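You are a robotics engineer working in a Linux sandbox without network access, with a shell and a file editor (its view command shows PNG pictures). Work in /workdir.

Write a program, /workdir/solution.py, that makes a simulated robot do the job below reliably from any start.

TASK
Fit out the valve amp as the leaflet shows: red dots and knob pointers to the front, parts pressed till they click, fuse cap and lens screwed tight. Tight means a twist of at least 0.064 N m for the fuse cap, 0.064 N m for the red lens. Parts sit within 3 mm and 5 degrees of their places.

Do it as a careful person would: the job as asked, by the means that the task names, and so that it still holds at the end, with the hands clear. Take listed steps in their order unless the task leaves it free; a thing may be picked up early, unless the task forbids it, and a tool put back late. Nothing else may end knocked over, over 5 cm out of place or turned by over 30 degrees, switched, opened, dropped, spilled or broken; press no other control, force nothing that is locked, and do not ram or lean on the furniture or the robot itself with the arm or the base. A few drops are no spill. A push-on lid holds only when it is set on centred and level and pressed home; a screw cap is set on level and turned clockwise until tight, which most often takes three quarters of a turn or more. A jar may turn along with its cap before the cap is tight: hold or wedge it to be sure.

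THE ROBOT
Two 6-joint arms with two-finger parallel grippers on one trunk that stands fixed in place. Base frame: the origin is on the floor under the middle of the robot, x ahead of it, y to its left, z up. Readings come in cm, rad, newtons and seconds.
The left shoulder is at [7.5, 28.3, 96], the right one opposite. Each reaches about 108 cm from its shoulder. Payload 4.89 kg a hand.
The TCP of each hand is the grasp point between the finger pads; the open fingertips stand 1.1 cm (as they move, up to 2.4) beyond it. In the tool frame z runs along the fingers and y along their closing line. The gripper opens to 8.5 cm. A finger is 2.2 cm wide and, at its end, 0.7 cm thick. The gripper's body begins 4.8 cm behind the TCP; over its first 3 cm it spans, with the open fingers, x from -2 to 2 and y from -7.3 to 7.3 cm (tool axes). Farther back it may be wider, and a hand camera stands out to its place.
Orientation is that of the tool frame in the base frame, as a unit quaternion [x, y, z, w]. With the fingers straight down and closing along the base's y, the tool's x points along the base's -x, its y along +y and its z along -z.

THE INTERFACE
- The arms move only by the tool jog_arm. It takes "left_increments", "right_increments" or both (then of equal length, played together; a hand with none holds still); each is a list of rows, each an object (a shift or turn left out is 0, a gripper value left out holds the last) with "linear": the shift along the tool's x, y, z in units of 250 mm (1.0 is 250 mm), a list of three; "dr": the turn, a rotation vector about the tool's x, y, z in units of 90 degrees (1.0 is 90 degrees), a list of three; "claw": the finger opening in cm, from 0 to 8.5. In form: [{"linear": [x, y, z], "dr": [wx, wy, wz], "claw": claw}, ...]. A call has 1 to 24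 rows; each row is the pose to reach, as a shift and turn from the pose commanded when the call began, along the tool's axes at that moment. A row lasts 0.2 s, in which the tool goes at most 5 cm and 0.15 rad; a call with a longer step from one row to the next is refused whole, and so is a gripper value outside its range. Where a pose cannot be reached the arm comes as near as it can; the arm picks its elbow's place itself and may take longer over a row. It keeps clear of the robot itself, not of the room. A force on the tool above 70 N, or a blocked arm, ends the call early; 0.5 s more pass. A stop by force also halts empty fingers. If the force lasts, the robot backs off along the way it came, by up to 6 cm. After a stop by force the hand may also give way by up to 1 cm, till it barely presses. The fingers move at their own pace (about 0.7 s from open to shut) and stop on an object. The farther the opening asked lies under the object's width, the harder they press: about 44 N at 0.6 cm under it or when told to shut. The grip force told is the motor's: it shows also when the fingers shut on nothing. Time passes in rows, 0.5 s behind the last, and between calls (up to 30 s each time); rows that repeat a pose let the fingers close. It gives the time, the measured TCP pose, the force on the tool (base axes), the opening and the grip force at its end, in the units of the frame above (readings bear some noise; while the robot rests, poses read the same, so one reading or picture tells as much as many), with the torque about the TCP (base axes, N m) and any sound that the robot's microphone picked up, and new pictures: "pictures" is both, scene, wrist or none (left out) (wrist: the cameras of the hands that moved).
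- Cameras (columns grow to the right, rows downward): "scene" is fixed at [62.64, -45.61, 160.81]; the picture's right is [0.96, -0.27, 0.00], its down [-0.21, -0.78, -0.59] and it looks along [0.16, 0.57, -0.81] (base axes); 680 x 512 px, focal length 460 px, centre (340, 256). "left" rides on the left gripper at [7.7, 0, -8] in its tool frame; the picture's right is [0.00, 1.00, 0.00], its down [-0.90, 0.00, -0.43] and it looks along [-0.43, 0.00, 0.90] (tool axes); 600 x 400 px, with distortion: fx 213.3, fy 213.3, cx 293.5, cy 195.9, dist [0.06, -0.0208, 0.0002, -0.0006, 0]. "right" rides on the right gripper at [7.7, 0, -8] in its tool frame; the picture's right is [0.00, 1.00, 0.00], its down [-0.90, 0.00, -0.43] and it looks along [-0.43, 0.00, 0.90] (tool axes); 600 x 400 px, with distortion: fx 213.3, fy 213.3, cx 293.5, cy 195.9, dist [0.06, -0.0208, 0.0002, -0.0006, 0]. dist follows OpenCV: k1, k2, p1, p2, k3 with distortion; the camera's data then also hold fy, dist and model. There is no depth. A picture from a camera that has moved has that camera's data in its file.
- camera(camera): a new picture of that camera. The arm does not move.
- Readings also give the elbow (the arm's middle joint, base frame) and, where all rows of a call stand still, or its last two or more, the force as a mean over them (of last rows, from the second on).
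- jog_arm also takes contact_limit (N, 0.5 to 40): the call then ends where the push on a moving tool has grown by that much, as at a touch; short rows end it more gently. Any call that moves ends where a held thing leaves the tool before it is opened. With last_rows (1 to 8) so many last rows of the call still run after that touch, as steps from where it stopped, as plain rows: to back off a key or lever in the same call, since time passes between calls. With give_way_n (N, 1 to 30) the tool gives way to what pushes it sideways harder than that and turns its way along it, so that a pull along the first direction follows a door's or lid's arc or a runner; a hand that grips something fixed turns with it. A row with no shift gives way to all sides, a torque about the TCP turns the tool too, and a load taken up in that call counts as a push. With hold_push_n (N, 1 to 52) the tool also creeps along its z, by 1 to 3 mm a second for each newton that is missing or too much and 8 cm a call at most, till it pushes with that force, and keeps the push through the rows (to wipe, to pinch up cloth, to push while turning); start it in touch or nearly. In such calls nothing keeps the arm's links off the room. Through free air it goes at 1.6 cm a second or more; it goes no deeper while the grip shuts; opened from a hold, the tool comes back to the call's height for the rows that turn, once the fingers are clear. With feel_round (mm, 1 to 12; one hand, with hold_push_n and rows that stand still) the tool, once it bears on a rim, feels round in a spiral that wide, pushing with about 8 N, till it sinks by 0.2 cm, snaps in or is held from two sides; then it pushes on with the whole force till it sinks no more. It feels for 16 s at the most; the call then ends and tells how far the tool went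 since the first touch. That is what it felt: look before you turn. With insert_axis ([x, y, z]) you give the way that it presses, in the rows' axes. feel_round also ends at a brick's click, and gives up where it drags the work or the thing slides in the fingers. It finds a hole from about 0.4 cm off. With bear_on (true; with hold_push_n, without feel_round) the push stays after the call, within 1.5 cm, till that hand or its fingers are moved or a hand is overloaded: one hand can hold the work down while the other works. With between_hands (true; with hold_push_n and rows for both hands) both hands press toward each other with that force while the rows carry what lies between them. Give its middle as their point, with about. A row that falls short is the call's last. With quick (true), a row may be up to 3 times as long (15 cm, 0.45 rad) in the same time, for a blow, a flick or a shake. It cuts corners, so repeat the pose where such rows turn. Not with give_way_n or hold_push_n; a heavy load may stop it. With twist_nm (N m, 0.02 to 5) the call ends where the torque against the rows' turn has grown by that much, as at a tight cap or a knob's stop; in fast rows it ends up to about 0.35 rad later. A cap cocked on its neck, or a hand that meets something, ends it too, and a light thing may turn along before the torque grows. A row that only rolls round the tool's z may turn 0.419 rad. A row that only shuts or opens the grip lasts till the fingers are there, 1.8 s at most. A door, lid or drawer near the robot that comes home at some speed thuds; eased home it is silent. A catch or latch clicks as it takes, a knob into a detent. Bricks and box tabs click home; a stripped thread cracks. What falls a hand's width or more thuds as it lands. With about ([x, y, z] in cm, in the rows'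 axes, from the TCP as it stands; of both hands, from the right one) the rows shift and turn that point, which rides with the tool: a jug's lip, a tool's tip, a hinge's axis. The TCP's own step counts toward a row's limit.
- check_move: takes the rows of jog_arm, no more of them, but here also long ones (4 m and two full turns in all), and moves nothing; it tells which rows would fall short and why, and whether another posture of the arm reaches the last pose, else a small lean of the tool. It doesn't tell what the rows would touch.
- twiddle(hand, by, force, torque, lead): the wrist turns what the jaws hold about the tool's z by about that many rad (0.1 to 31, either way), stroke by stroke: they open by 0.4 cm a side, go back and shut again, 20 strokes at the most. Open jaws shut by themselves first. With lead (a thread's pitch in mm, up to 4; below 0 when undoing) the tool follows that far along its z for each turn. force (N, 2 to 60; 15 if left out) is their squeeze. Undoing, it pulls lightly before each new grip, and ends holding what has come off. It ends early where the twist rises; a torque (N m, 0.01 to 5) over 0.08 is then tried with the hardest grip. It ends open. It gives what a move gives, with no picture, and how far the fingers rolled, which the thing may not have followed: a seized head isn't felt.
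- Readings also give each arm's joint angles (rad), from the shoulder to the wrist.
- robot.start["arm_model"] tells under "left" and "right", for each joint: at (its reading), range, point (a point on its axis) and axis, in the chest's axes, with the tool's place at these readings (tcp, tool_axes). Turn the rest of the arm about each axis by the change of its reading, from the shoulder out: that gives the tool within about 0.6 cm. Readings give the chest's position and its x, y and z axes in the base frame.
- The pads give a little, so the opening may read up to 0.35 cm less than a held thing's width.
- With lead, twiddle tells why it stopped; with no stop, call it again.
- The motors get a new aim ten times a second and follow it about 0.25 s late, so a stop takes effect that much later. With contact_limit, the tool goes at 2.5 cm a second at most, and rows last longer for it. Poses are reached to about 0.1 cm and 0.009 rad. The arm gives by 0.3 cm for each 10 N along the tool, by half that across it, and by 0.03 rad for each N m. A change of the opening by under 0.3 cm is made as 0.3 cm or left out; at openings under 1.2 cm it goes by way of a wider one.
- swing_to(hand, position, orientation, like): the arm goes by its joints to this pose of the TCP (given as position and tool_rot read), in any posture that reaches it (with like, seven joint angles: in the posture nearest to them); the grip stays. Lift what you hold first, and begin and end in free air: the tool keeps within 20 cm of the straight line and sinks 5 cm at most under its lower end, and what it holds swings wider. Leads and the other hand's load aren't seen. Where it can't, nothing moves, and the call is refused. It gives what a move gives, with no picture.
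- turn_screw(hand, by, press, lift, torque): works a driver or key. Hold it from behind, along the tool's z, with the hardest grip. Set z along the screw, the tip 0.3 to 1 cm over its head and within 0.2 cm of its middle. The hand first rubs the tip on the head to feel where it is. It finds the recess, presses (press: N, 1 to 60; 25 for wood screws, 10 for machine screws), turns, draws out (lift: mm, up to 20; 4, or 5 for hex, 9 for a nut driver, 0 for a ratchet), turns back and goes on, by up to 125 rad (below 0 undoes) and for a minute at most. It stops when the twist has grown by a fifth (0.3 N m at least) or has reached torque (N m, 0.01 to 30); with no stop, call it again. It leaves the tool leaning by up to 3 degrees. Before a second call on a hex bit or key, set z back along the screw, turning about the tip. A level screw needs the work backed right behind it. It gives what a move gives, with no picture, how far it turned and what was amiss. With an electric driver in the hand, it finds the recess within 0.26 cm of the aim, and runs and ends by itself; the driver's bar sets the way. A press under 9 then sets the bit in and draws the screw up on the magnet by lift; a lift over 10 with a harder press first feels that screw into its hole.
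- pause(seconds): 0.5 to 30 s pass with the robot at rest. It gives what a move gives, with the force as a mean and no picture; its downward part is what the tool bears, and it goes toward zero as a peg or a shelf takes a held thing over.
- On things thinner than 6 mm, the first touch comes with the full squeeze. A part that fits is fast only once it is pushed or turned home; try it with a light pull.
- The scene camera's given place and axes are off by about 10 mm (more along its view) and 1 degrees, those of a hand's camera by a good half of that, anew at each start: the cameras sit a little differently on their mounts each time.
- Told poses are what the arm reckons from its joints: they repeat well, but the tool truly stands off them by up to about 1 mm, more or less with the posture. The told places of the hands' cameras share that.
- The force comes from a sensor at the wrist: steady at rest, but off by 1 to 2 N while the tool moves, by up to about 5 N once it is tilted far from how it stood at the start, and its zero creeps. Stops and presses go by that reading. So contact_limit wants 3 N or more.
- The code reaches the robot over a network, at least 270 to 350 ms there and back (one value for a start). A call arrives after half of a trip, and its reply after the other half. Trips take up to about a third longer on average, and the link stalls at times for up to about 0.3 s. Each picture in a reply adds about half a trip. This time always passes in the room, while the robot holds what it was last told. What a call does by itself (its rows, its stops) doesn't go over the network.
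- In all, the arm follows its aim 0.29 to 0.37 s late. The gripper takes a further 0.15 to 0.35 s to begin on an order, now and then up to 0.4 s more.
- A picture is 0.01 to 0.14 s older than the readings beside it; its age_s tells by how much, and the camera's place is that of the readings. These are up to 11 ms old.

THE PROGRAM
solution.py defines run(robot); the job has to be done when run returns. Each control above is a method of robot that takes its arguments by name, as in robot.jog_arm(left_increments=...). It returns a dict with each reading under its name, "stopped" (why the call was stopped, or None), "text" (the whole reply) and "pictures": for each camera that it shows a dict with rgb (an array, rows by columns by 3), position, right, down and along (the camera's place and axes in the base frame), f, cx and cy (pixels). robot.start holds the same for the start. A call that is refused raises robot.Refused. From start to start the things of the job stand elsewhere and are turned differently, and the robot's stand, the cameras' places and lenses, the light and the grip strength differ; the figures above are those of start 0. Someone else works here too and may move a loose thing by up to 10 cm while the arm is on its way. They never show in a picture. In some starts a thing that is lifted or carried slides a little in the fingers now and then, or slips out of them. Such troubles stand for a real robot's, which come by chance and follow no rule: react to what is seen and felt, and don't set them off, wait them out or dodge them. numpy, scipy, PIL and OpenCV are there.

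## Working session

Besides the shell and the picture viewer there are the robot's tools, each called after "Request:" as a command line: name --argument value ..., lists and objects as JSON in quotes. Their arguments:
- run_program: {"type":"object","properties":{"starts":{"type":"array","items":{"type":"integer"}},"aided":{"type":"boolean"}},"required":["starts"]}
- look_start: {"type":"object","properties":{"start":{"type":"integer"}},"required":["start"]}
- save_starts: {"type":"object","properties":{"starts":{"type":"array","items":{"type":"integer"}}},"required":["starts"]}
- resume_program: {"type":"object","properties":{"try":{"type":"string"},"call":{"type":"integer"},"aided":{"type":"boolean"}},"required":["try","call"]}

Start 0 reads:
time: 0.0
left_position: [49.14, 33.31, 107.36]
left_tool_rot: [0.0, 1.0, 0.0, 0.0]
left_wrist_force: [0.0, 0.0, 0.0]
left_moment: [0.0, 0.0, 0.0]
left_finger_gap: 8.52
left_grip_force: 0.1
left_joint angles: [-0.112, -0.161, 0.0, 1.895, 1.735, 1.571, -0.112]
left_elbow: [-0.72, 40.6, 138.0]
right_position: [53.31, -17.21, 103.81]
right_tool_rot: [0.0, 1.0, 0.0, 0.001]
right_wrist_force: [0.0, 0.0, 0.0]
right_moment: [0.0, 0.0, 0.0]
right_finger_gap: 8.52
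right_grip_force: 0.1
right_joint angles: [0.229, 0.093, 0.0, 1.745, 1.838, 1.571, 0.229]
right_elbow: [9.58, -40.4, 138.3]
chest position: [0.01, 0.01, 96.0]
chest axes: [[1.0, -0.0004, 0.0], [0.0004, 1.0, 0.0], [0.0, 0.0, 1.0]]
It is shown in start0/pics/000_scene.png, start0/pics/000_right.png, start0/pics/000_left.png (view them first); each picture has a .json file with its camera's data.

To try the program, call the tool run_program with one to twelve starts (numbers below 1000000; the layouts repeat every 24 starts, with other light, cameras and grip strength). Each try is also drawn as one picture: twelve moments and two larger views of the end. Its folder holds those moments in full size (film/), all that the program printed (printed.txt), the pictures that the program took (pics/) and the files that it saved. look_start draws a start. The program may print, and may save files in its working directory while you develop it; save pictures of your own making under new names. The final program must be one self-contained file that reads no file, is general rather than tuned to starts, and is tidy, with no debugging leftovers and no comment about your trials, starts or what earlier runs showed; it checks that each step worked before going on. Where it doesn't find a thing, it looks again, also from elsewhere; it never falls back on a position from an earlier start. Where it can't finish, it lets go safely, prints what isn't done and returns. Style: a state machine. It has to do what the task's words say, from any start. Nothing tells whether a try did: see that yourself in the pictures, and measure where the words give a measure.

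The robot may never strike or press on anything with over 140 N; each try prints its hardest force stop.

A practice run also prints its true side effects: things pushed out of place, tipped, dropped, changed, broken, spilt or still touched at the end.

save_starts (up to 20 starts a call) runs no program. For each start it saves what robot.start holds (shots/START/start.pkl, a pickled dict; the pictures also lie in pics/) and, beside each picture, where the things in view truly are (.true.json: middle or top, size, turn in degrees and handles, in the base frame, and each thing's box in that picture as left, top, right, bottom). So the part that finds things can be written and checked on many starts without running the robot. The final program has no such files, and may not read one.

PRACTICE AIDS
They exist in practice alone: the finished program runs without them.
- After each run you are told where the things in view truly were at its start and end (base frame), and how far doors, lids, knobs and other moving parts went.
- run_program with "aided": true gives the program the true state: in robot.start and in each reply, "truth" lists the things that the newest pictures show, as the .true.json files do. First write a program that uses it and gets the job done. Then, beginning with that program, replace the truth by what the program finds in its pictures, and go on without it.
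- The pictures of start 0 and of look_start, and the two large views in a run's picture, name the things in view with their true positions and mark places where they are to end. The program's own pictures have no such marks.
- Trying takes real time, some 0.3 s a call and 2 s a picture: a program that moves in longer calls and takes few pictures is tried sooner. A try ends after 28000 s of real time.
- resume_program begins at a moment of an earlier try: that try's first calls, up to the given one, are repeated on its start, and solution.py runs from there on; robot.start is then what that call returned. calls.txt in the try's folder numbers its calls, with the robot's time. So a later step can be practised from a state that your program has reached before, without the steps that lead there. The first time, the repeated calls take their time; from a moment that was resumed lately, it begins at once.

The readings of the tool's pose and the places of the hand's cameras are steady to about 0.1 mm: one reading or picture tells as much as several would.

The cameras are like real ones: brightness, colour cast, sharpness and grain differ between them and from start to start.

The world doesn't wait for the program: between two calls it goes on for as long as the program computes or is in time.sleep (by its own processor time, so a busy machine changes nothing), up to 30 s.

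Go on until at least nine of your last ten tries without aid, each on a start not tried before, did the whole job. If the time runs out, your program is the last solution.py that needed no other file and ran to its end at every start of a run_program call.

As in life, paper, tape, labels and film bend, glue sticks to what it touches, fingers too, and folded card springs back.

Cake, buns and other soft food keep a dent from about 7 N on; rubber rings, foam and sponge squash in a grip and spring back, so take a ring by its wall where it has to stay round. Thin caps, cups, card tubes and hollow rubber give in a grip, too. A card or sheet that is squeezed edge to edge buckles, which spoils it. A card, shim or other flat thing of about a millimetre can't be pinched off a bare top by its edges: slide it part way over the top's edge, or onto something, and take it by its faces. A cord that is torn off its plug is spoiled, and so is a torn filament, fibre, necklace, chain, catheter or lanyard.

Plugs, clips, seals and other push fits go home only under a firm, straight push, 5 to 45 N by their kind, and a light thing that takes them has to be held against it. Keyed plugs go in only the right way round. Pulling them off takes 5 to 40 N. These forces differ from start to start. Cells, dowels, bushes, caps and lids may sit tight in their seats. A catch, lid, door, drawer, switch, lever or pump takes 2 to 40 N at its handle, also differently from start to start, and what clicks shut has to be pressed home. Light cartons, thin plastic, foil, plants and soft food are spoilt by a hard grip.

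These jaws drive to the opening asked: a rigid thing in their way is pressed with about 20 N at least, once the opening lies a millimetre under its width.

```bash
cd /workdir; ls -laR . | head -50; for f in start0/pics/*.json; do echo $f; cat $f; echo; done; nproc; free -g; python3 -c "import cv2, scipy, numpy; print(cv2.__version__, scipy.__version__, numpy.__version__)"; python3 --version
```

```text
.:
total 16
drwxr-xr-x  4 agent agent 4096 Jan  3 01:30 .
drwxr-xr-x 22 root  root  4096 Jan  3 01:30 ..
drwxr-xr-x  2 agent agent 4096 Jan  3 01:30 pics
drwxr-xr-x  3 agent agent 4096 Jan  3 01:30 start0

./pics:
total 8
drwxr-xr-x 2 agent agent 4096 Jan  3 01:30 .
drwxr-xr-x 4 agent agent 4096 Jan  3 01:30 ..

./start0:
total 12
drwxr-xr-x 3 agent agent 4096 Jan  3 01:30 .
drwxr-xr-x 4 agent agent 4096 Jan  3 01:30 ..
drwxr-xr-x 2 agent agent 4096 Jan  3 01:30 pics

./start0/pics:
total 1292
drwxr-xr-x 2 agent agent   4096 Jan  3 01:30 .
drwxr-xr-x 3 agent agent   4096 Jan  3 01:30 ..
-rw-r--r-- 1 agent agent    270 Jan  1  1970 000_left.json
-rw-r--r-- 1 agent agent 362832 Jan  1  1970 000_left.png
-rw-r--r-- 1 agent agent    271 Jan  1  1970 000_right.json
-rw-r--r-- 1 agent agent 378003 Jan  1  1970 000_right.png
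-rw-r--r-- 1 agent agent    195 Jan  1  1970 000_scene.json
-rw-r--r-- 1 agent agent 556218 Jan  1  1970 000_scene.png
start0/pics/000_left.json
{"position": [41.52, 33.33, 115.32], "right": [0.0009, 1.0, 0.0011], "down": [0.9026, -0.0014, 0.4304], "along": [0.4304, 0.0006, -0.9026], "f": 213.3, "cx": 293.5, "cy": 195.9, "fy": 213.3, "dist": [0.06, -0.0208, 0.0002, -0.0006, 0], "model": "radial", "age_s": 0.022}
start0/pics/000_right.json
{"position": [45.66, -17.34, 111.85], "right": [0.0011, 1.0, 0.0016], "down": [0.9024, -0.0017, 0.4309], "along": [0.4309, 0.0009, -0.9024], "f": 213.3, "cx": 293.5, "cy": 195.9, "fy": 213.3, "dist": [0.06, -0.0208, 0.0002, -0.0006, 0], "model": "radial", "age_s": 0.051}
start0/pics/000_scene.json
{"position": [62.64, -45.61, 160.81], "right": [0.9637, -0.2671, 0.0], "down": [-0.215, -0.7757, -0.5933], "along": [0.1585, 0.5717, -0.805], "f": 460.2, "cx": 340.0, "cy": 256.0, "age_s": 0.104}
2
               total        used        free      shared  buff/cache   available
Mem:               3           0           3           0           0           3
Swap:              0           0           0
4.12.0 1.16.1 2.3.5
Python 3.13.15
```

View /workdir/start0/pics/000_scene.png

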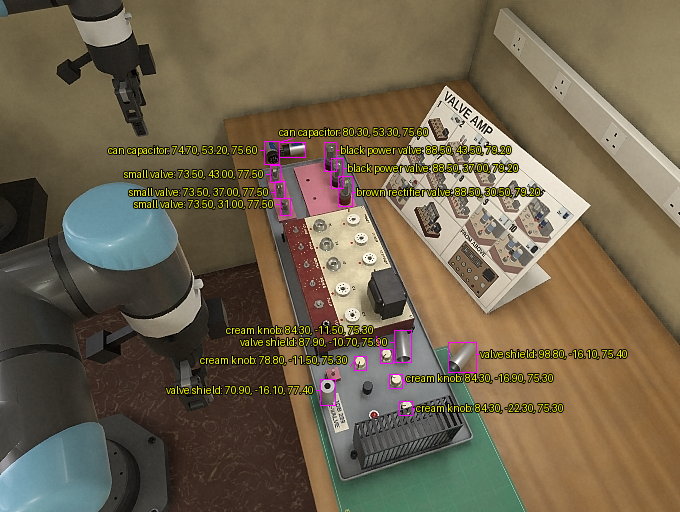

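View /workdir/start0/pics/000_right.png

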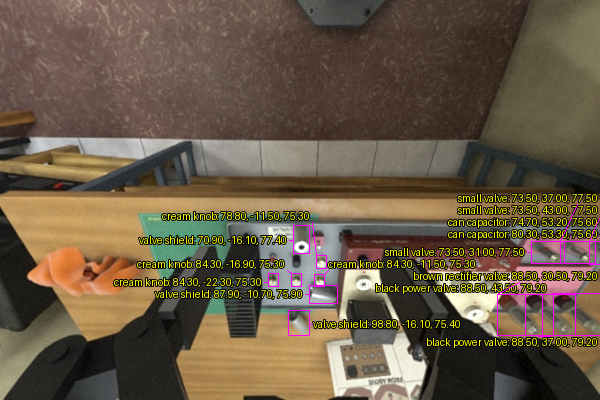

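View /workdir/start0/pics/000_left.png

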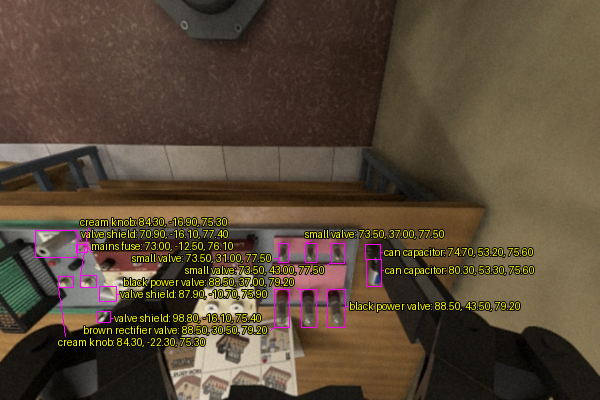

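Request:
save_starts --starts '[0,1,2,3,4,5,6,7,8,9,10,11]'

```text
shots/0: start.pkl, pics/000_scene.true.json, pics/000_right.true.json, pics/000_left.true.json
shots/1: start.pkl, pics/000_scene.true.json, pics/000_right.true.json, pics/000_left.true.json
shots/2: start.pkl, pics/000_scene.true.json, pics/000_right.true.json, pics/000_left.true.json
shots/3: start.pkl, pics/000_scene.true.json, pics/000_right.true.json, pics/000_left.true.json
shots/4: start.pkl, pics/000_scene.true.json, pics/000_right.true.json, pics/000_left.true.json
shots/5: start.pkl, pics/000_scene.true.json, pics/000_right.true.json, pics/000_left.true.json
shots/6: start.pkl, pics/000_scene.true.json, pics/000_right.true.json, pics/000_left.true.json
shots/7: start.pkl, pics/000_scene.true.json, pics/000_right.true.json, pics/000_left.true.json
shots/8: start.pkl, pics/000_scene.true.json, pics/000_right.true.json, pics/000_left.true.json
shots/9: start.pkl, pics/000_scene.true.json, pics/000_right.true.json, pics/000_left.true.json
shots/10: start.pkl, pics/000_scene.true.json, pics/000_right.true.json, pics/000_left.true.json
shots/11: start.pkl, pics/000_scene.true.json, pics/000_right.true.json, pics/000_left.true.json
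```

Request:
look_start --start 1

```text
time: 0.0
left_position: [60.54, 43.84, 108.52]
left_tool_rot: [0.0, 1.0, 0.0, 0.0]
left_wrist_force: [0.0, 0.0, 0.0]
left_moment: [0.0, 0.0, 0.0]
left_finger_gap: 8.53
left_grip_force: 0.0
left_joint angles: [-0.283, 0.096, 0.0, 1.618, 1.714, 1.571, -0.283]
left_elbow: [10.1, 42.5, 138.29]
right_position: [63.6, -13.55, 101.71]
right_tool_rot: [0.0, 1.0, 0.0, 0.0]
right_wrist_force: [0.0, 0.0, 0.0]
right_moment: [0.0, 0.0, 0.0]
right_finger_gap: 8.53
right_grip_force: 0.2
right_joint angles: [0.25, 0.358, 0.0, 1.466, 1.824, 1.571, 0.25]
right_elbow: [20.32, -37.68, 135.8]
chest position: [0.01, 0.0, 96.01]
chest axes: [[1.0, -0.0004, 0.0], [0.0004, 1.0, 0.0], [0.0, 0.0, 1.0]]
pictures: runs/002_start1/pics/000_scene.png, runs/002_start1/pics/000_right.png, runs/002_start1/pics/000_left.png
```

```bash
cd /workdir; cat shots/0/pics/000_scene.true.json; echo; python3 -c "
import pickle
d=pickle.load(open('shots/0/start.pkl','rb'))
for k,v in d.items():
    if k=='pictures':
        for c,p in v.items(): print(c,{kk:(vv if kk!='rgb' else vv.shape) for kk,vv in p.items()})
    else: print(k,repr(v))
"; ls -R runs shots/0
```

```text
{"time_s": 0.0, "things": [{"name": "mains fuse", "centre": [73.0, -12.5, 76.1], "size": [0.6, 0.6, 3.2], "yaw": -90.0, "tilt": 0, "foot_top_z": [74.5, 77.7]}, {"name": "black power valve", "centre": [88.5, 43.5, 79.2], "size": [3.2, 3.2, 9.0], "yaw": -65.0, "tilt": 0, "foot_top_z": [74.7, 83.7], "box": [324, 142, 336, 171]}, {"name": "black power valve", "centre": [88.5, 37.0, 79.2], "size": [3.2, 3.2, 9.0], "yaw": -120.0, "tilt": 0, "foot_top_z": [74.7, 83.7], "box": [331, 158, 343, 188]}, {"name": "brown rectifier valve", "centre": [88.5, 30.5, 79.2], "size": [3.6, 3.6, 9.0], "yaw": -75.0, "tilt":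 0, "foot_top_z": [74.7, 83.7], "box": [338, 176, 352, 206]}, {"name": "can capacitor", "centre": [80.3, 53.3, 75.6], "size": [3.2, 3.2, 7.0], "yaw": 176.0, "tilt": 90, "foot_top_z": [74.0, 77.2], "box": [279, 142, 305, 157]}, {"name": "can capacitor", "centre": [74.7, 53.2, 75.6], "size": [3.2, 3.2, 7.0], "yaw": 179.0, "tilt": 90, "foot_top_z": [73.7, 77.5], "box": [264, 141, 279, 164]}, {"name": "small valve", "centre": [73.5, 43.0, 77.5], "size": [2.1, 2.1, 5.5], "yaw": -70.0, "tilt": 0, "foot_top_z": [74.8, 80.3], "box": [270, 165, 280, 182]}, {"name": "valve shield", "centre": [70.9, -16.1, 77.4], "size": [2.9, 2.9, 5.8], "yaw": 87.0, "tilt": 0, "foot_top_z": [74.5, 80.3], "box": [320, 379, 335, 405]}, {"name": "small valve", "centre": [73.5, 37.0, 77.5], "size": [2.1, 2.1, 5.5], "yaw": -115.0, "tilt": 0, "foot_top_z": [74.8, 80.3], "box": [275, 181, 285, 198]}, {"name": "valve shield", "centre": [98.8, -16.1, 75.4], "size": [2.9, 2.9, 5.8], "yaw": 30.0, "tilt": 90, "foot_top_z": [74.0, 76.9], "box": [448, 342, 476, 372]}, {"name": "small valve", "centre": [73.5, 31.0, 77.5], "size": [2.1, 2.1, 5.5], "yaw": -60.0, "tilt": 0, "foot_top_z": [74.8, 80.3], "box": [280, 198, 290, 215]}, {"name": "valve shield", "centre": [87.9, -10.7, 75.9], "size": [2.9, 2.9, 5.8], "yaw": 165.0, "tilt": 90, "foot_top_z": [74.1, 77.7], "box": [394, 330, 411, 362]}, {"name": "cream knob", "centre": [84.3, -11.5, 75.3], "size": [2.0, 2.0, 1.7], "yaw": -60.0, "tilt": 0, "foot_top_z": [74.5, 76.2], "box": [380, 349, 392, 363]}, {"name": "cream knob", "centre": [84.3, -16.9, 75.3], "size": [2.0, 2.0, 1.7], "yaw": -130.0, "tilt": 0, "foot_top_z": [74.5, 76.2], "box": [389, 374, 402, 388]}, {"name": "cream knob", "centre": [84.3, -22.3, 75.3], "size": [2.0, 2.0, 1.7], "yaw": -105.0, "tilt": 0,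 "foot_top_z": [74.5, 76.2], "box": [399, 401, 412, 415]}, {"name": "cream knob", "centre": [78.8, -11.5, 75.3], "size": [2.0, 2.0, 1.7], "yaw": -40.0, "tilt": 0, "foot_top_z": [74.5, 76.2], "box": [354, 356, 366, 370]}]}
stopped None
text 'time: 0.0\nleft_position: [49.14, 33.31, 107.36]\nleft_tool_rot: [0.0, 1.0, 0.0, 0.0]\nleft_wrist_force: [0.0, 0.0, 0.0]\nleft_moment: [0.0, 0.0, 0.0]\nleft_finger_gap: 8.52\nleft_grip_force: 0.1\nleft_joint angles: [-0.112, -0.161, 0.0, 1.895, 1.735, 1.571, -0.112]\nleft_elbow: [-0.72, 40.6, 138.0]\nright_position: [53.31, -17.21, 103.81]\nright_tool_rot: [0.0, 1.0, 0.0, 0.001]\nright_wrist_force: [0.0, 0.0, 0.0]\nright_moment: [0.0, 0.0, 0.0]\nright_finger_gap: 8.52\nright_grip_force: 0.1\nright_joint angles: [0.229, 0.093, 0.0, 1.745, 1.838, 1.571, 0.229]\nright_elbow: [9.58, -40.4, 138.3]\nchest position: [0.01, 0.01, 96.0]\nchest axes: [[1.0, -0.0004, 0.0], [0.0004, 1.0, 0.0], [0.0, 0.0, 1.0]]'
time 0.0
left_position [49.14, 33.31, 107.36]
left_tool_rot [0.0, 1.0, 0.0, 0.0]
left_wrist_force [0.0, 0.0, 0.0]
left_moment [0.0, 0.0, 0.0]
left_finger_gap 8.52
left_grip_force 0.1
left_joint angles [-0.112, -0.161, 0.0, 1.895, 1.735, 1.571, -0.112]
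left_elbow [-0.72, 40.6, 138.0]
right_position [53.31, -17.21, 103.81]
right_tool_rot [0.0, 1.0, 0.0, 0.001]
right_wrist_force [0.0, 0.0, 0.0]
right_moment [0.0, 0.0, 0.0]
right_finger_gap 8.52
right_grip_force 0.1
right_joint angles [0.229, 0.093, 0.0, 1.745, 1.838, 1.571, 0.229]
right_elbow [9.58, -40.4, 138.3]
chest position [0.01, 0.01, 96.0]
chest axes [[1.0, -0.0004, 0.0], [0.0004, 1.0, 0.0], [0.0, 0.0, 1.0]]
scene {'position': array([ 62.64, -45.61, 160.81]), 'right': array([ 0.9637, -0.2671,  0.    ]), 'down': array([-0.215 , -0.7757, -0.5933]), 'along': array([ 0.1585,  0.5717, -0.805 ]), 'f': 460.2, 'cx': 340.0, 'cy': 256.0, 'age_s': 0.104, 'rgb': (512, 680, 3)}
right {'position': array([ 45.66, -17.34, 111.85]), 'right': array([0.0011, 1.    , 0.0016]), 'down': array([ 0.9024, -0.0017,  0.4309]), 'along': array([ 4.309e-01,  9.000e-04, -9.024e-01]), 'f': 213.3, 'cx': 293.5, 'cy': 195.9, 'fy': 213.3, 'dist': array([ 0.06  , -0.0208,  0.0002, -0.0006,  0.    ]), 'model': 'radial', 'age_s': 0.051, 'rgb': (400, 600, 3)}
left {'position': array([ 41.52,  33.33, 115.32]), 'right': array([9.0e-04, 1.0e+00, 1.1e-03]), 'down': array([ 0.9026, -0.0014,  0.4304]), 'along': array([ 4.304e-01,  6.000e-04, -9.026e-01]), 'f': 213.3, 'cx': 293.5, 'cy': 195.9, 'fy': 213.3, 'dist': array([ 0.06  , -0.0208,  0.0002, -0.0006,  0.    ]), 'model': 'radial', 'age_s': 0.022, 'rgb': (400, 600, 3)}
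arm_model {'left': {'at': [-0.11135, -0.1604, 0.0, 1.89525, 1.73521, 1.57062, -0.1117], 'range': [[-2.96706, 2.96706], [-1.65806, 1.95477], [0.0, 0.0], [0.03491, 2.86234], [-1.15192, 4.76475], [-2.96706, 2.96706], [-3.05433, 3.05433]], 'point': [[6.0, 42.0, 0.0], [7.53, 28.29, 0.0], [7.53, 28.29, 0.0], [-0.67, 40.55, 41.95], [37.77, 44.85, 35.55], [39.18, 32.23, 35.55], [49.12, 33.33, 25.56]], 'axis': [[0.0, 0.0, -1.0], [-0.1111, 0.9938, 0.0], [0.0, 0.0, 0.0], [-0.1111, 0.9938, 0.0], [0.1111, -0.9938, 0.0], [0.9938, 0.1111, 0.0003], [-0.0003, 0.0002, 1.0]], 'slides': [False, False, False, False, False, False, False], 'tcp': [49.12, 33.33, 11.35], 'tool_axes': [[-1.0, 0.0003, -0.0003], [0.0003, 1.0, -0.0002], [0.0003, -0.0002, -1.0]]}, 'right': {'at': [0.22881, 0.09163, 0.0, 1.74515, 1.83801, 1.57062, 0.22916], 'range': [[-2.96706, 2.96706], [-1.65806, 1.95477], [0.0, 0.0], [0.03491, 2.86234], [-1.15192, 4.76475], [-2.96706, 2.96706], [-3.05433, 3.05433]], 'point': [[6.0, -42.0, 0.0], [2.87, -28.56, 0.0], [2.87, -28.56, 0.0], [9.63, -40.44, 42.32], [46.47, -31.86, 32.01], [43.59, -19.49, 32.01], [53.34, -17.22, 22.02]], 'axis': [[0.0, 0.0, 1.0], [-0.2268, 0.974, 0.0], [0.0, 0.0, 0.0], [-0.2268, 0.974, 0.0], [0.2268, -0.974, 0.0], [-0.974, -0.2268, -0.001], [0.0009, 0.0005, -1.0]], 'slides': [False, False, False, False, False, False, False], 'tcp': [53.35, -17.21, 7.82], 'tool_axes': [[-1.0, 0.0003, -0.0009], [0.0003, 1.0, 0.0005], [0.0009, 0.0005, -1.0]]}}
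runs:
002_start1

runs/002_start1:
pics

runs/002_start1/pics:
000_left.json
000_left.png
000_right.json
000_right.png
000_scene.json
000_scene.png

shots/0:
pics
start.pkl

shots/0/pics:
000_left.json
000_left.png
000_left.true.json
000_right.json
000_right.png
000_right.true.json
000_scene.json
000_scene.png
000_scene.true.json
```

View /workdir/runs/002_start1/pics/000_scene.png

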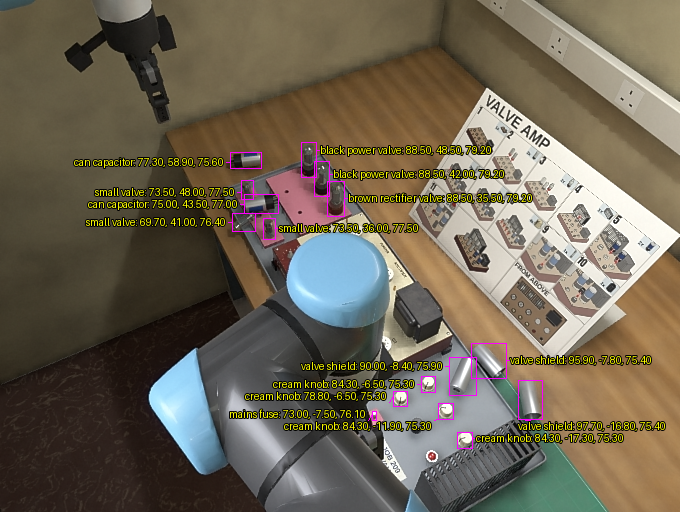

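Request:
save_starts --starts '[12,13,14,15,16,17,18,19,20,21,22,23]'

```text
shots/12: start.pkl, pics/000_scene.true.json, pics/000_right.true.json, pics/000_left.true.json
shots/13: start.pkl, pics/000_scene.true.json, pics/000_right.true.json, pics/000_left.true.json
shots/14: start.pkl, pics/000_scene.true.json, pics/000_right.true.json, pics/000_left.true.json
shots/15: start.pkl, pics/000_scene.true.json, pics/000_right.true.json, pics/000_left.true.json
shots/16: start.pkl, pics/000_scene.true.json, pics/000_right.true.json, pics/000_left.true.json
shots/17: start.pkl, pics/000_scene.true.json, pics/000_right.true.json, pics/000_left.true.json
shots/18: start.pkl, pics/000_scene.true.json, pics/000_right.true.json, pics/000_left.true.json
shots/19: start.pkl, pics/000_scene.true.json, pics/000_right.true.json, pics/000_left.true.json
shots/20: start.pkl, pics/000_scene.true.json, pics/000_right.true.json, pics/000_left.true.json
shots/21: start.pkl, pics/000_scene.true.json, pics/000_right.true.json, pics/000_left.true.json
shots/22: start.pkl, pics/000_scene.true.json, pics/000_right.true.json, pics/000_left.true.json
shots/23: start.pkl, pics/000_scene.true.json, pics/000_right.true.json, pics/000_left.true.json
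```

```bash
cd /workdir; mkdir -p v; cat > tools_list.py <<'E'
import json,glob,sys
for s in range(24):
    seen={}
    for c in ['scene','left','right']:
        for t in json.load(open(f'shots/{s}/pics/000_{c}.true.json'))['things']:
            seen[(t['name'],tuple(t['centre']))]=t
    print('--',s)
    for k in sorted(seen):
        t=seen[k]; print('  ',t['name'],t['centre'],t['yaw'],t['tilt'],t['foot_top_z'], t['size'] if s==0 else '', {k:v for k,v in t.items() if k not in('name','centre','yaw','tilt','foot_top_z','size','box')} or '')
E
python3 tools_list.py | head -150
```

```text
-- 0
   black power valve [88.5, 37.0, 79.2] -120.0 0 [74.7, 83.7] [3.2, 3.2, 9.0] 
   black power valve [88.5, 43.5, 79.2] -65.0 0 [74.7, 83.7] [3.2, 3.2, 9.0] 
   brown rectifier valve [88.5, 30.5, 79.2] -75.0 0 [74.7, 83.7] [3.6, 3.6, 9.0] 
   can capacitor [74.7, 53.2, 75.6] 179.0 90 [73.7, 77.5] [3.2, 3.2, 7.0] 
   can capacitor [80.3, 53.3, 75.6] 176.0 90 [74.0, 77.2] [3.2, 3.2, 7.0] 
   cream knob [78.8, -11.5, 75.3] -40.0 0 [74.5, 76.2] [2.0, 2.0, 1.7] 
   cream knob [84.3, -22.3, 75.3] -105.0 0 [74.5, 76.2] [2.0, 2.0, 1.7] 
   cream knob [84.3, -16.9, 75.3] -130.0 0 [74.5, 76.2] [2.0, 2.0, 1.7] 
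   cream knob [84.3, -11.5, 75.3] -60.0 0 [74.5, 76.2] [2.0, 2.0, 1.7] 
   mains fuse [73.0, -12.5, 76.1] -90.0 0 [74.5, 77.7] [0.6, 0.6, 3.2] 
   small valve [73.5, 31.0, 77.5] -60.0 0 [74.8, 80.3] [2.1, 2.1, 5.5] 
   small valve [73.5, 37.0, 77.5] -115.0 0 [74.8, 80.3] [2.1, 2.1, 5.5] 
   small valve [73.5, 43.0, 77.5] -70.0 0 [74.8, 80.3] [2.1, 2.1, 5.5] 
   valve shield [70.9, -16.1, 77.4] 87.0 0 [74.5, 80.3] [2.9, 2.9, 5.8] 
   valve shield [87.9, -10.7, 75.9] 165.0 90 [74.1, 77.7] [2.9, 2.9, 5.8] 
   valve shield [98.8, -16.1, 75.4] 30.0 90 [74.0, 76.9] [2.9, 2.9, 5.8] 
-- 1
   black power valve [88.5, 42.0, 79.2] -120.0 0 [74.7, 83.7]  
   black power valve [88.5, 48.5, 79.2] -65.0 0 [74.7, 83.7]  
   brown rectifier valve [88.5, 35.5, 79.2] -75.0 0 [74.7, 83.7]  
   can capacitor [75.0, 43.5, 77.0] -104.0 90 [75.1, 78.9]  
   can capacitor [77.3, 58.9, 75.6] 161.0 90 [74.0, 77.2]  
   cream knob [78.8, -6.5, 75.3] -40.0 0 [74.5, 76.2]  
   cream knob [84.3, -17.3, 75.3] -105.0 0 [74.5, 76.2]  
   cream knob [84.3, -11.9, 75.3] -130.0 0 [74.5, 76.2]  
   cream knob [84.3, -6.5, 75.3] -60.0 0 [74.5, 76.2]  
   mains fuse [73.0, -7.5, 76.1] -90.0 0 [74.5, 77.7]  
   small valve [69.7, 41.0, 76.4] -73.0 91 [75.1, 77.7]  
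   small valve [73.5, 36.0, 77.5] -60.0 0 [74.8, 80.3]  
   small valve [73.5, 48.0, 77.5] -70.0 0 [74.8, 80.3]  
   valve shield [90.0, -8.4, 75.9] -56.0 90 [74.1, 77.8]  
   valve shield [95.9, -7.8, 75.4] 95.0 90 [74.0, 76.9]  
   valve shield [97.7, -16.8, 75.4] 61.0 90 [74.0, 76.9]  
-- 2
   black power valve [83.5, 37.0, 79.2] -120.0 0 [74.7, 83.7]  
   black power valve [83.5, 43.5, 79.2] -65.0 0 [74.7, 83.7]  
   brown rectifier valve [83.5, 30.5, 79.2] -75.0 0 [74.7, 83.7]  
   can capacitor [79.2, 52.1, 75.6] 155.0 90 [74.0, 77.2]  
   can capacitor [87.9, 53.5, 75.6] -60.0 90 [74.0, 77.2]  
   cream knob [73.8, -11.5, 75.3] -40.0 0 [74.5, 76.2]  
   cream knob [79.3, -22.3, 75.3] -105.0 0 [74.5, 76.2]  
   cream knob [79.3, -16.9, 75.3] -130.0 0 [74.5, 76.2]  
   cream knob [79.3, -11.5, 75.3] -60.0 0 [74.5, 76.2]  
   fuse cap [73.5, -16.9, 75.6] -90.0 0 [74.5, 76.8]  
   small valve [68.5, 31.0, 77.5] -60.0 0 [74.8, 80.3]  
   small valve [68.5, 37.0, 77.5] -115.0 0 [74.8, 80.3]  
   small valve [68.5, 43.0, 77.5] -70.0 0 [74.8, 80.3]  
   valve shield [84.2, -19.2, 75.9] 82.0 90 [74.5, 77.4]  
   valve shield [91.5, -14.0, 75.4] -76.0 90 [74.0, 76.9]  
   valve shield [94.0, -25.6, 75.4] 60.0 90 [74.0, 76.9]  
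-- 3
   black power valve [83.5, 32.0, 79.2] -120.0 0 [74.7, 83.7]  
   black power valve [83.5, 38.5, 79.2] -65.0 0 [74.7, 83.7]  
   brown rectifier valve [83.5, 25.5, 79.2] -75.0 0 [74.7, 83.7]  
   can capacitor [71.8, 47.5, 75.6] -178.0 90 [74.0, 77.2]  
   can capacitor [84.3, 47.8, 75.6] 91.0 90 [74.0, 77.2]  
   cream knob [73.8, -16.5, 75.3] -40.0 0 [74.5, 76.2]  
   cream knob [79.3, -27.3, 75.3] -105.0 0 [74.5, 76.2]  
   cream knob [79.3, -21.9, 75.3] -130.0 0 [74.5, 76.2]  
   cream knob [79.3, -16.5, 75.3] -60.0 0 [74.5, 76.2]  
   mains fuse [68.0, -17.5, 76.1] -90.0 0 [74.5, 77.7]  
   small valve [68.5, 26.0, 77.5] -60.0 0 [74.8, 80.3]  
   small valve [68.5, 32.0, 77.5] -115.0 0 [74.8, 80.3]  
   small valve [68.5, 38.0, 77.5] -70.0 0 [74.8, 80.3]  
   valve shield [67.4, -26.6, 75.9] 143.0 90 [74.5, 77.4]  
   valve shield [84.9, -26.8, 75.9] 177.0 90 [74.5, 77.4]  
   valve shield [95.2, -34.9, 75.4] 141.0 90 [74.0, 76.9]  
-- 4
   black power valve [83.5, 37.0, 79.2] -120.0 0 [74.7, 83.7]  
   black power valve [83.5, 43.5, 79.2] -65.0 0 [74.7, 83.7]  
   brown rectifier valve [83.5, 30.5, 79.2] -75.0 0 [74.7, 83.7]  
   can capacitor [63.7, 51.2, 75.6] -106.0 90 [74.0, 77.2]  
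   can capacitor [79.5, 52.8, 75.6] -161.0 90 [74.0, 77.2]  
   cream knob [73.8, -11.5, 75.3] -40.0 0 [74.5, 76.2]  
   cream knob [79.3, -22.3, 75.3] -105.0 0 [74.5, 76.2]  
   cream knob [79.3, -16.9, 75.3] -130.0 0 [74.5, 76.2]  
   cream knob [79.3, -11.5, 75.3] -60.0 0 [74.5, 76.2]  
   fuse cap [73.5, -16.9, 75.6] -90.0 0 [74.5, 76.8]  
   small valve [68.5, 31.0, 77.5] -60.0 0 [74.8, 80.3]  
   small valve [68.5, 37.0, 77.5] -115.0 0 [74.8, 80.3]  
   small valve [68.5, 43.0, 77.5] -70.0 0 [74.8, 80.3]  
   valve shield [83.6, -17.3, 75.9] 116.0 90 [74.5, 77.4]  
   valve shield [85.3, -22.3, 77.4] -90.0 0 [74.5, 80.3]  
   valve shield [95.1, -17.5, 75.4] -28.0 90 [74.0, 76.9]  
-- 5
   black power valve [83.5, 47.0, 79.2] -120.0 0 [74.7, 83.7]  
   black power valve [83.5, 53.5, 79.2] -65.0 0 [74.7, 83.7]  
   brown rectifier valve [83.5, 40.5, 79.2] -75.0 0 [74.7, 83.7]  
   can capacitor [70.3, 62.1, 75.6] -8.0 90 [74.0, 77.2]  
   can capacitor [81.8, 63.8, 75.6] 167.0 90 [74.0, 77.2]  
   cream knob [73.8, -1.5, 75.3] -40.0 0 [74.5, 76.2]  
   cream knob [79.3, -12.3, 75.3] -105.0 0 [74.5, 76.2]  
   cream knob [79.3, -6.9, 75.3] -130.0 0 [74.5, 76.2]  
   cream knob [79.3, -1.5, 75.3] -60.0 0 [74.5, 76.2]  
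   mains fuse [68.0, -2.5, 76.1] -90.0 0 [74.5, 77.7]  
   small valve [68.5, 41.0, 77.5] -60.0 0 [74.8, 80.3]  
   small valve [68.5, 47.0, 77.5] -115.0 0 [74.8, 80.3]  
   small valve [68.5, 53.0, 77.5] -70.0 0 [74.8, 80.3]  
   valve shield [67.3, -11.4, 75.9] -156.0 90 [74.5, 77.4]  
   valve shield [68.9, -6.0, 75.9] 4.0 90 [74.5, 77.4]  
   valve shield [85.3, -1.5, 77.4] -90.0 0 [74.5, 80.3]  
-- 6
   black power valve [83.5, 37.0, 79.2] -120.0 0 [74.7, 83.7]  
   black power valve [83.5, 43.5, 79.2] -65.0 0 [74.7, 83.7]  
   brown rectifier valve [83.5, 30.5, 79.2] -75.0 0 [74.7, 83.7]  
   can capacitor [76.5, 33.5, 78.2] -55.0 0 [74.7, 81.7]  
   can capacitor [83.2, 53.5, 75.6] 150.0 90 [74.0, 77.2]  
   cream knob [73.8, -11.5, 75.3] -40.0 0 [74.5, 76.2]  
   cream knob [79.3, -22.3, 75.3] -105.0 0 [74.5, 76.2]  
   cream knob [79.3, -16.9, 75.3] -130.0 0 [74.5, 76.2]  
   cream knob [79.3, -11.5, 75.3] -60.0 0 [74.5, 76.2]  
   mains fuse [68.0, -12.5, 76.1] -90.0 0 [74.5, 77.7]  
   small valve [68.5, 31.0, 77.5] -60.0 0 [74.8, 80.3]  
   small valve [68.5, 37.0, 77.5] -115.0 0 [74.8, 80.3]  
   small valve [68.5, 43.0, 77.5] -70.0 0 [74.8, 80.3]  
   valve shield [66.5, -19.6, 75.9] 124.0 90 [74.5, 77.4]  
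   valve shield [92.7, -16.9, 75.4] 116.0 90 [74.0, 76.9]  
   valve shield [93.6, -31.0, 75.4] 73.0 90 [74.0, 76.9]  
-- 7
   black power valve [83.5, 32.0, 79.2] -120.0 0 [74.7, 83.7]  
   black power valve [83.5, 38.5, 79.2] -65.0 0 [74.7, 83.7]  
   brown rectifier valve [83.5, 25.5, 79.2] -75.0 0 [74.7, 83.7]  
   can capacitor [65.8, 47.7, 75.6] 159.0 90 [74.0, 77.2]  
   can capacitor [69.6, 28.1, 77.0] -94.0 90 [74.7, 79.2]  
   cream knob [73.8, -16.5, 75.3] -40.0 0 [74.5, 76.2]  
   cream knob [79.3, -27.3, 75.3] -105.0 0 [74.5, 76.2]  
   cream knob [79.3, -21.9, 75.3] -130.0 0 [74.5, 76.2]  
   cream knob [79.3, -16.5, 75.3] -60.0 0 [74.5, 76.2]  
   mains fuse [68.0, -17.5, 76.1] -90.0 0 [74.5, 77.7]  
   small valve [68.5, 32.0, 77.5] -115.0 0 [74.8, 80.3]  
   small valve [68.5, 38.0, 77.5] -70.0 0 [74.8, 80.3]  
   small valve [71.2, 21.2, 75.5] 116.0 90 [74.2, 76.8]  
   valve shield [85.4, -22.7, 75.9] 165.0 90 [73.9, 78.0]  
   valve shield [93.1, -28.5, 75.4] -12.0 90 [74.0, 76.9]  
   valve shield [93.8, -21.3, 75.4] 166.0 90 [74.0, 76.9]  
-- 8
   black power valve [88.5, 42.0, 79.2] -120.0 0 [74.7, 83.7]  
   black power valve [88.5, 48.5, 79.2] -65.0 0 [74.7, 83.7]  
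   brown rectifier valve [88.5, 35.5, 79.2] -75.0 0 [74.7, 83.7]  
   can capacitor [69.6, 57.7, 75.6] 83.0 90 [73.8, 77.4]  
   can capacitor [81.3, 58.8, 75.6] 13.0 90 [74.0, 77.2]  
   cream knob [78.8, -6.5, 75.3] -40.0 0 [74.5, 76.2]  
   cream knob [84.3, -17.3, 75.3] -105.0 0 [74.5, 76.2]  
   cream knob [84.3, -11.9, 75.3] -130.0 0 [74.5, 76.2]  
   cream knob [85.4, -7.4, 75.3] 87.0 0 [74.5, 76.2]  
   fuse cap [78.5, -11.9, 75.6] -90.0 0 [74.5, 76.8]  
   small valve [73.5, 36.0, 77.5] -60.0 0 [74.8, 80.3]  
   small valve [73.5, 42.0, 77.5] -115.0 0 [74.8, 80.3]  
   small valve [73.5, 48.0, 77.5] -70.0 0 [74.8, 80.3]  
```

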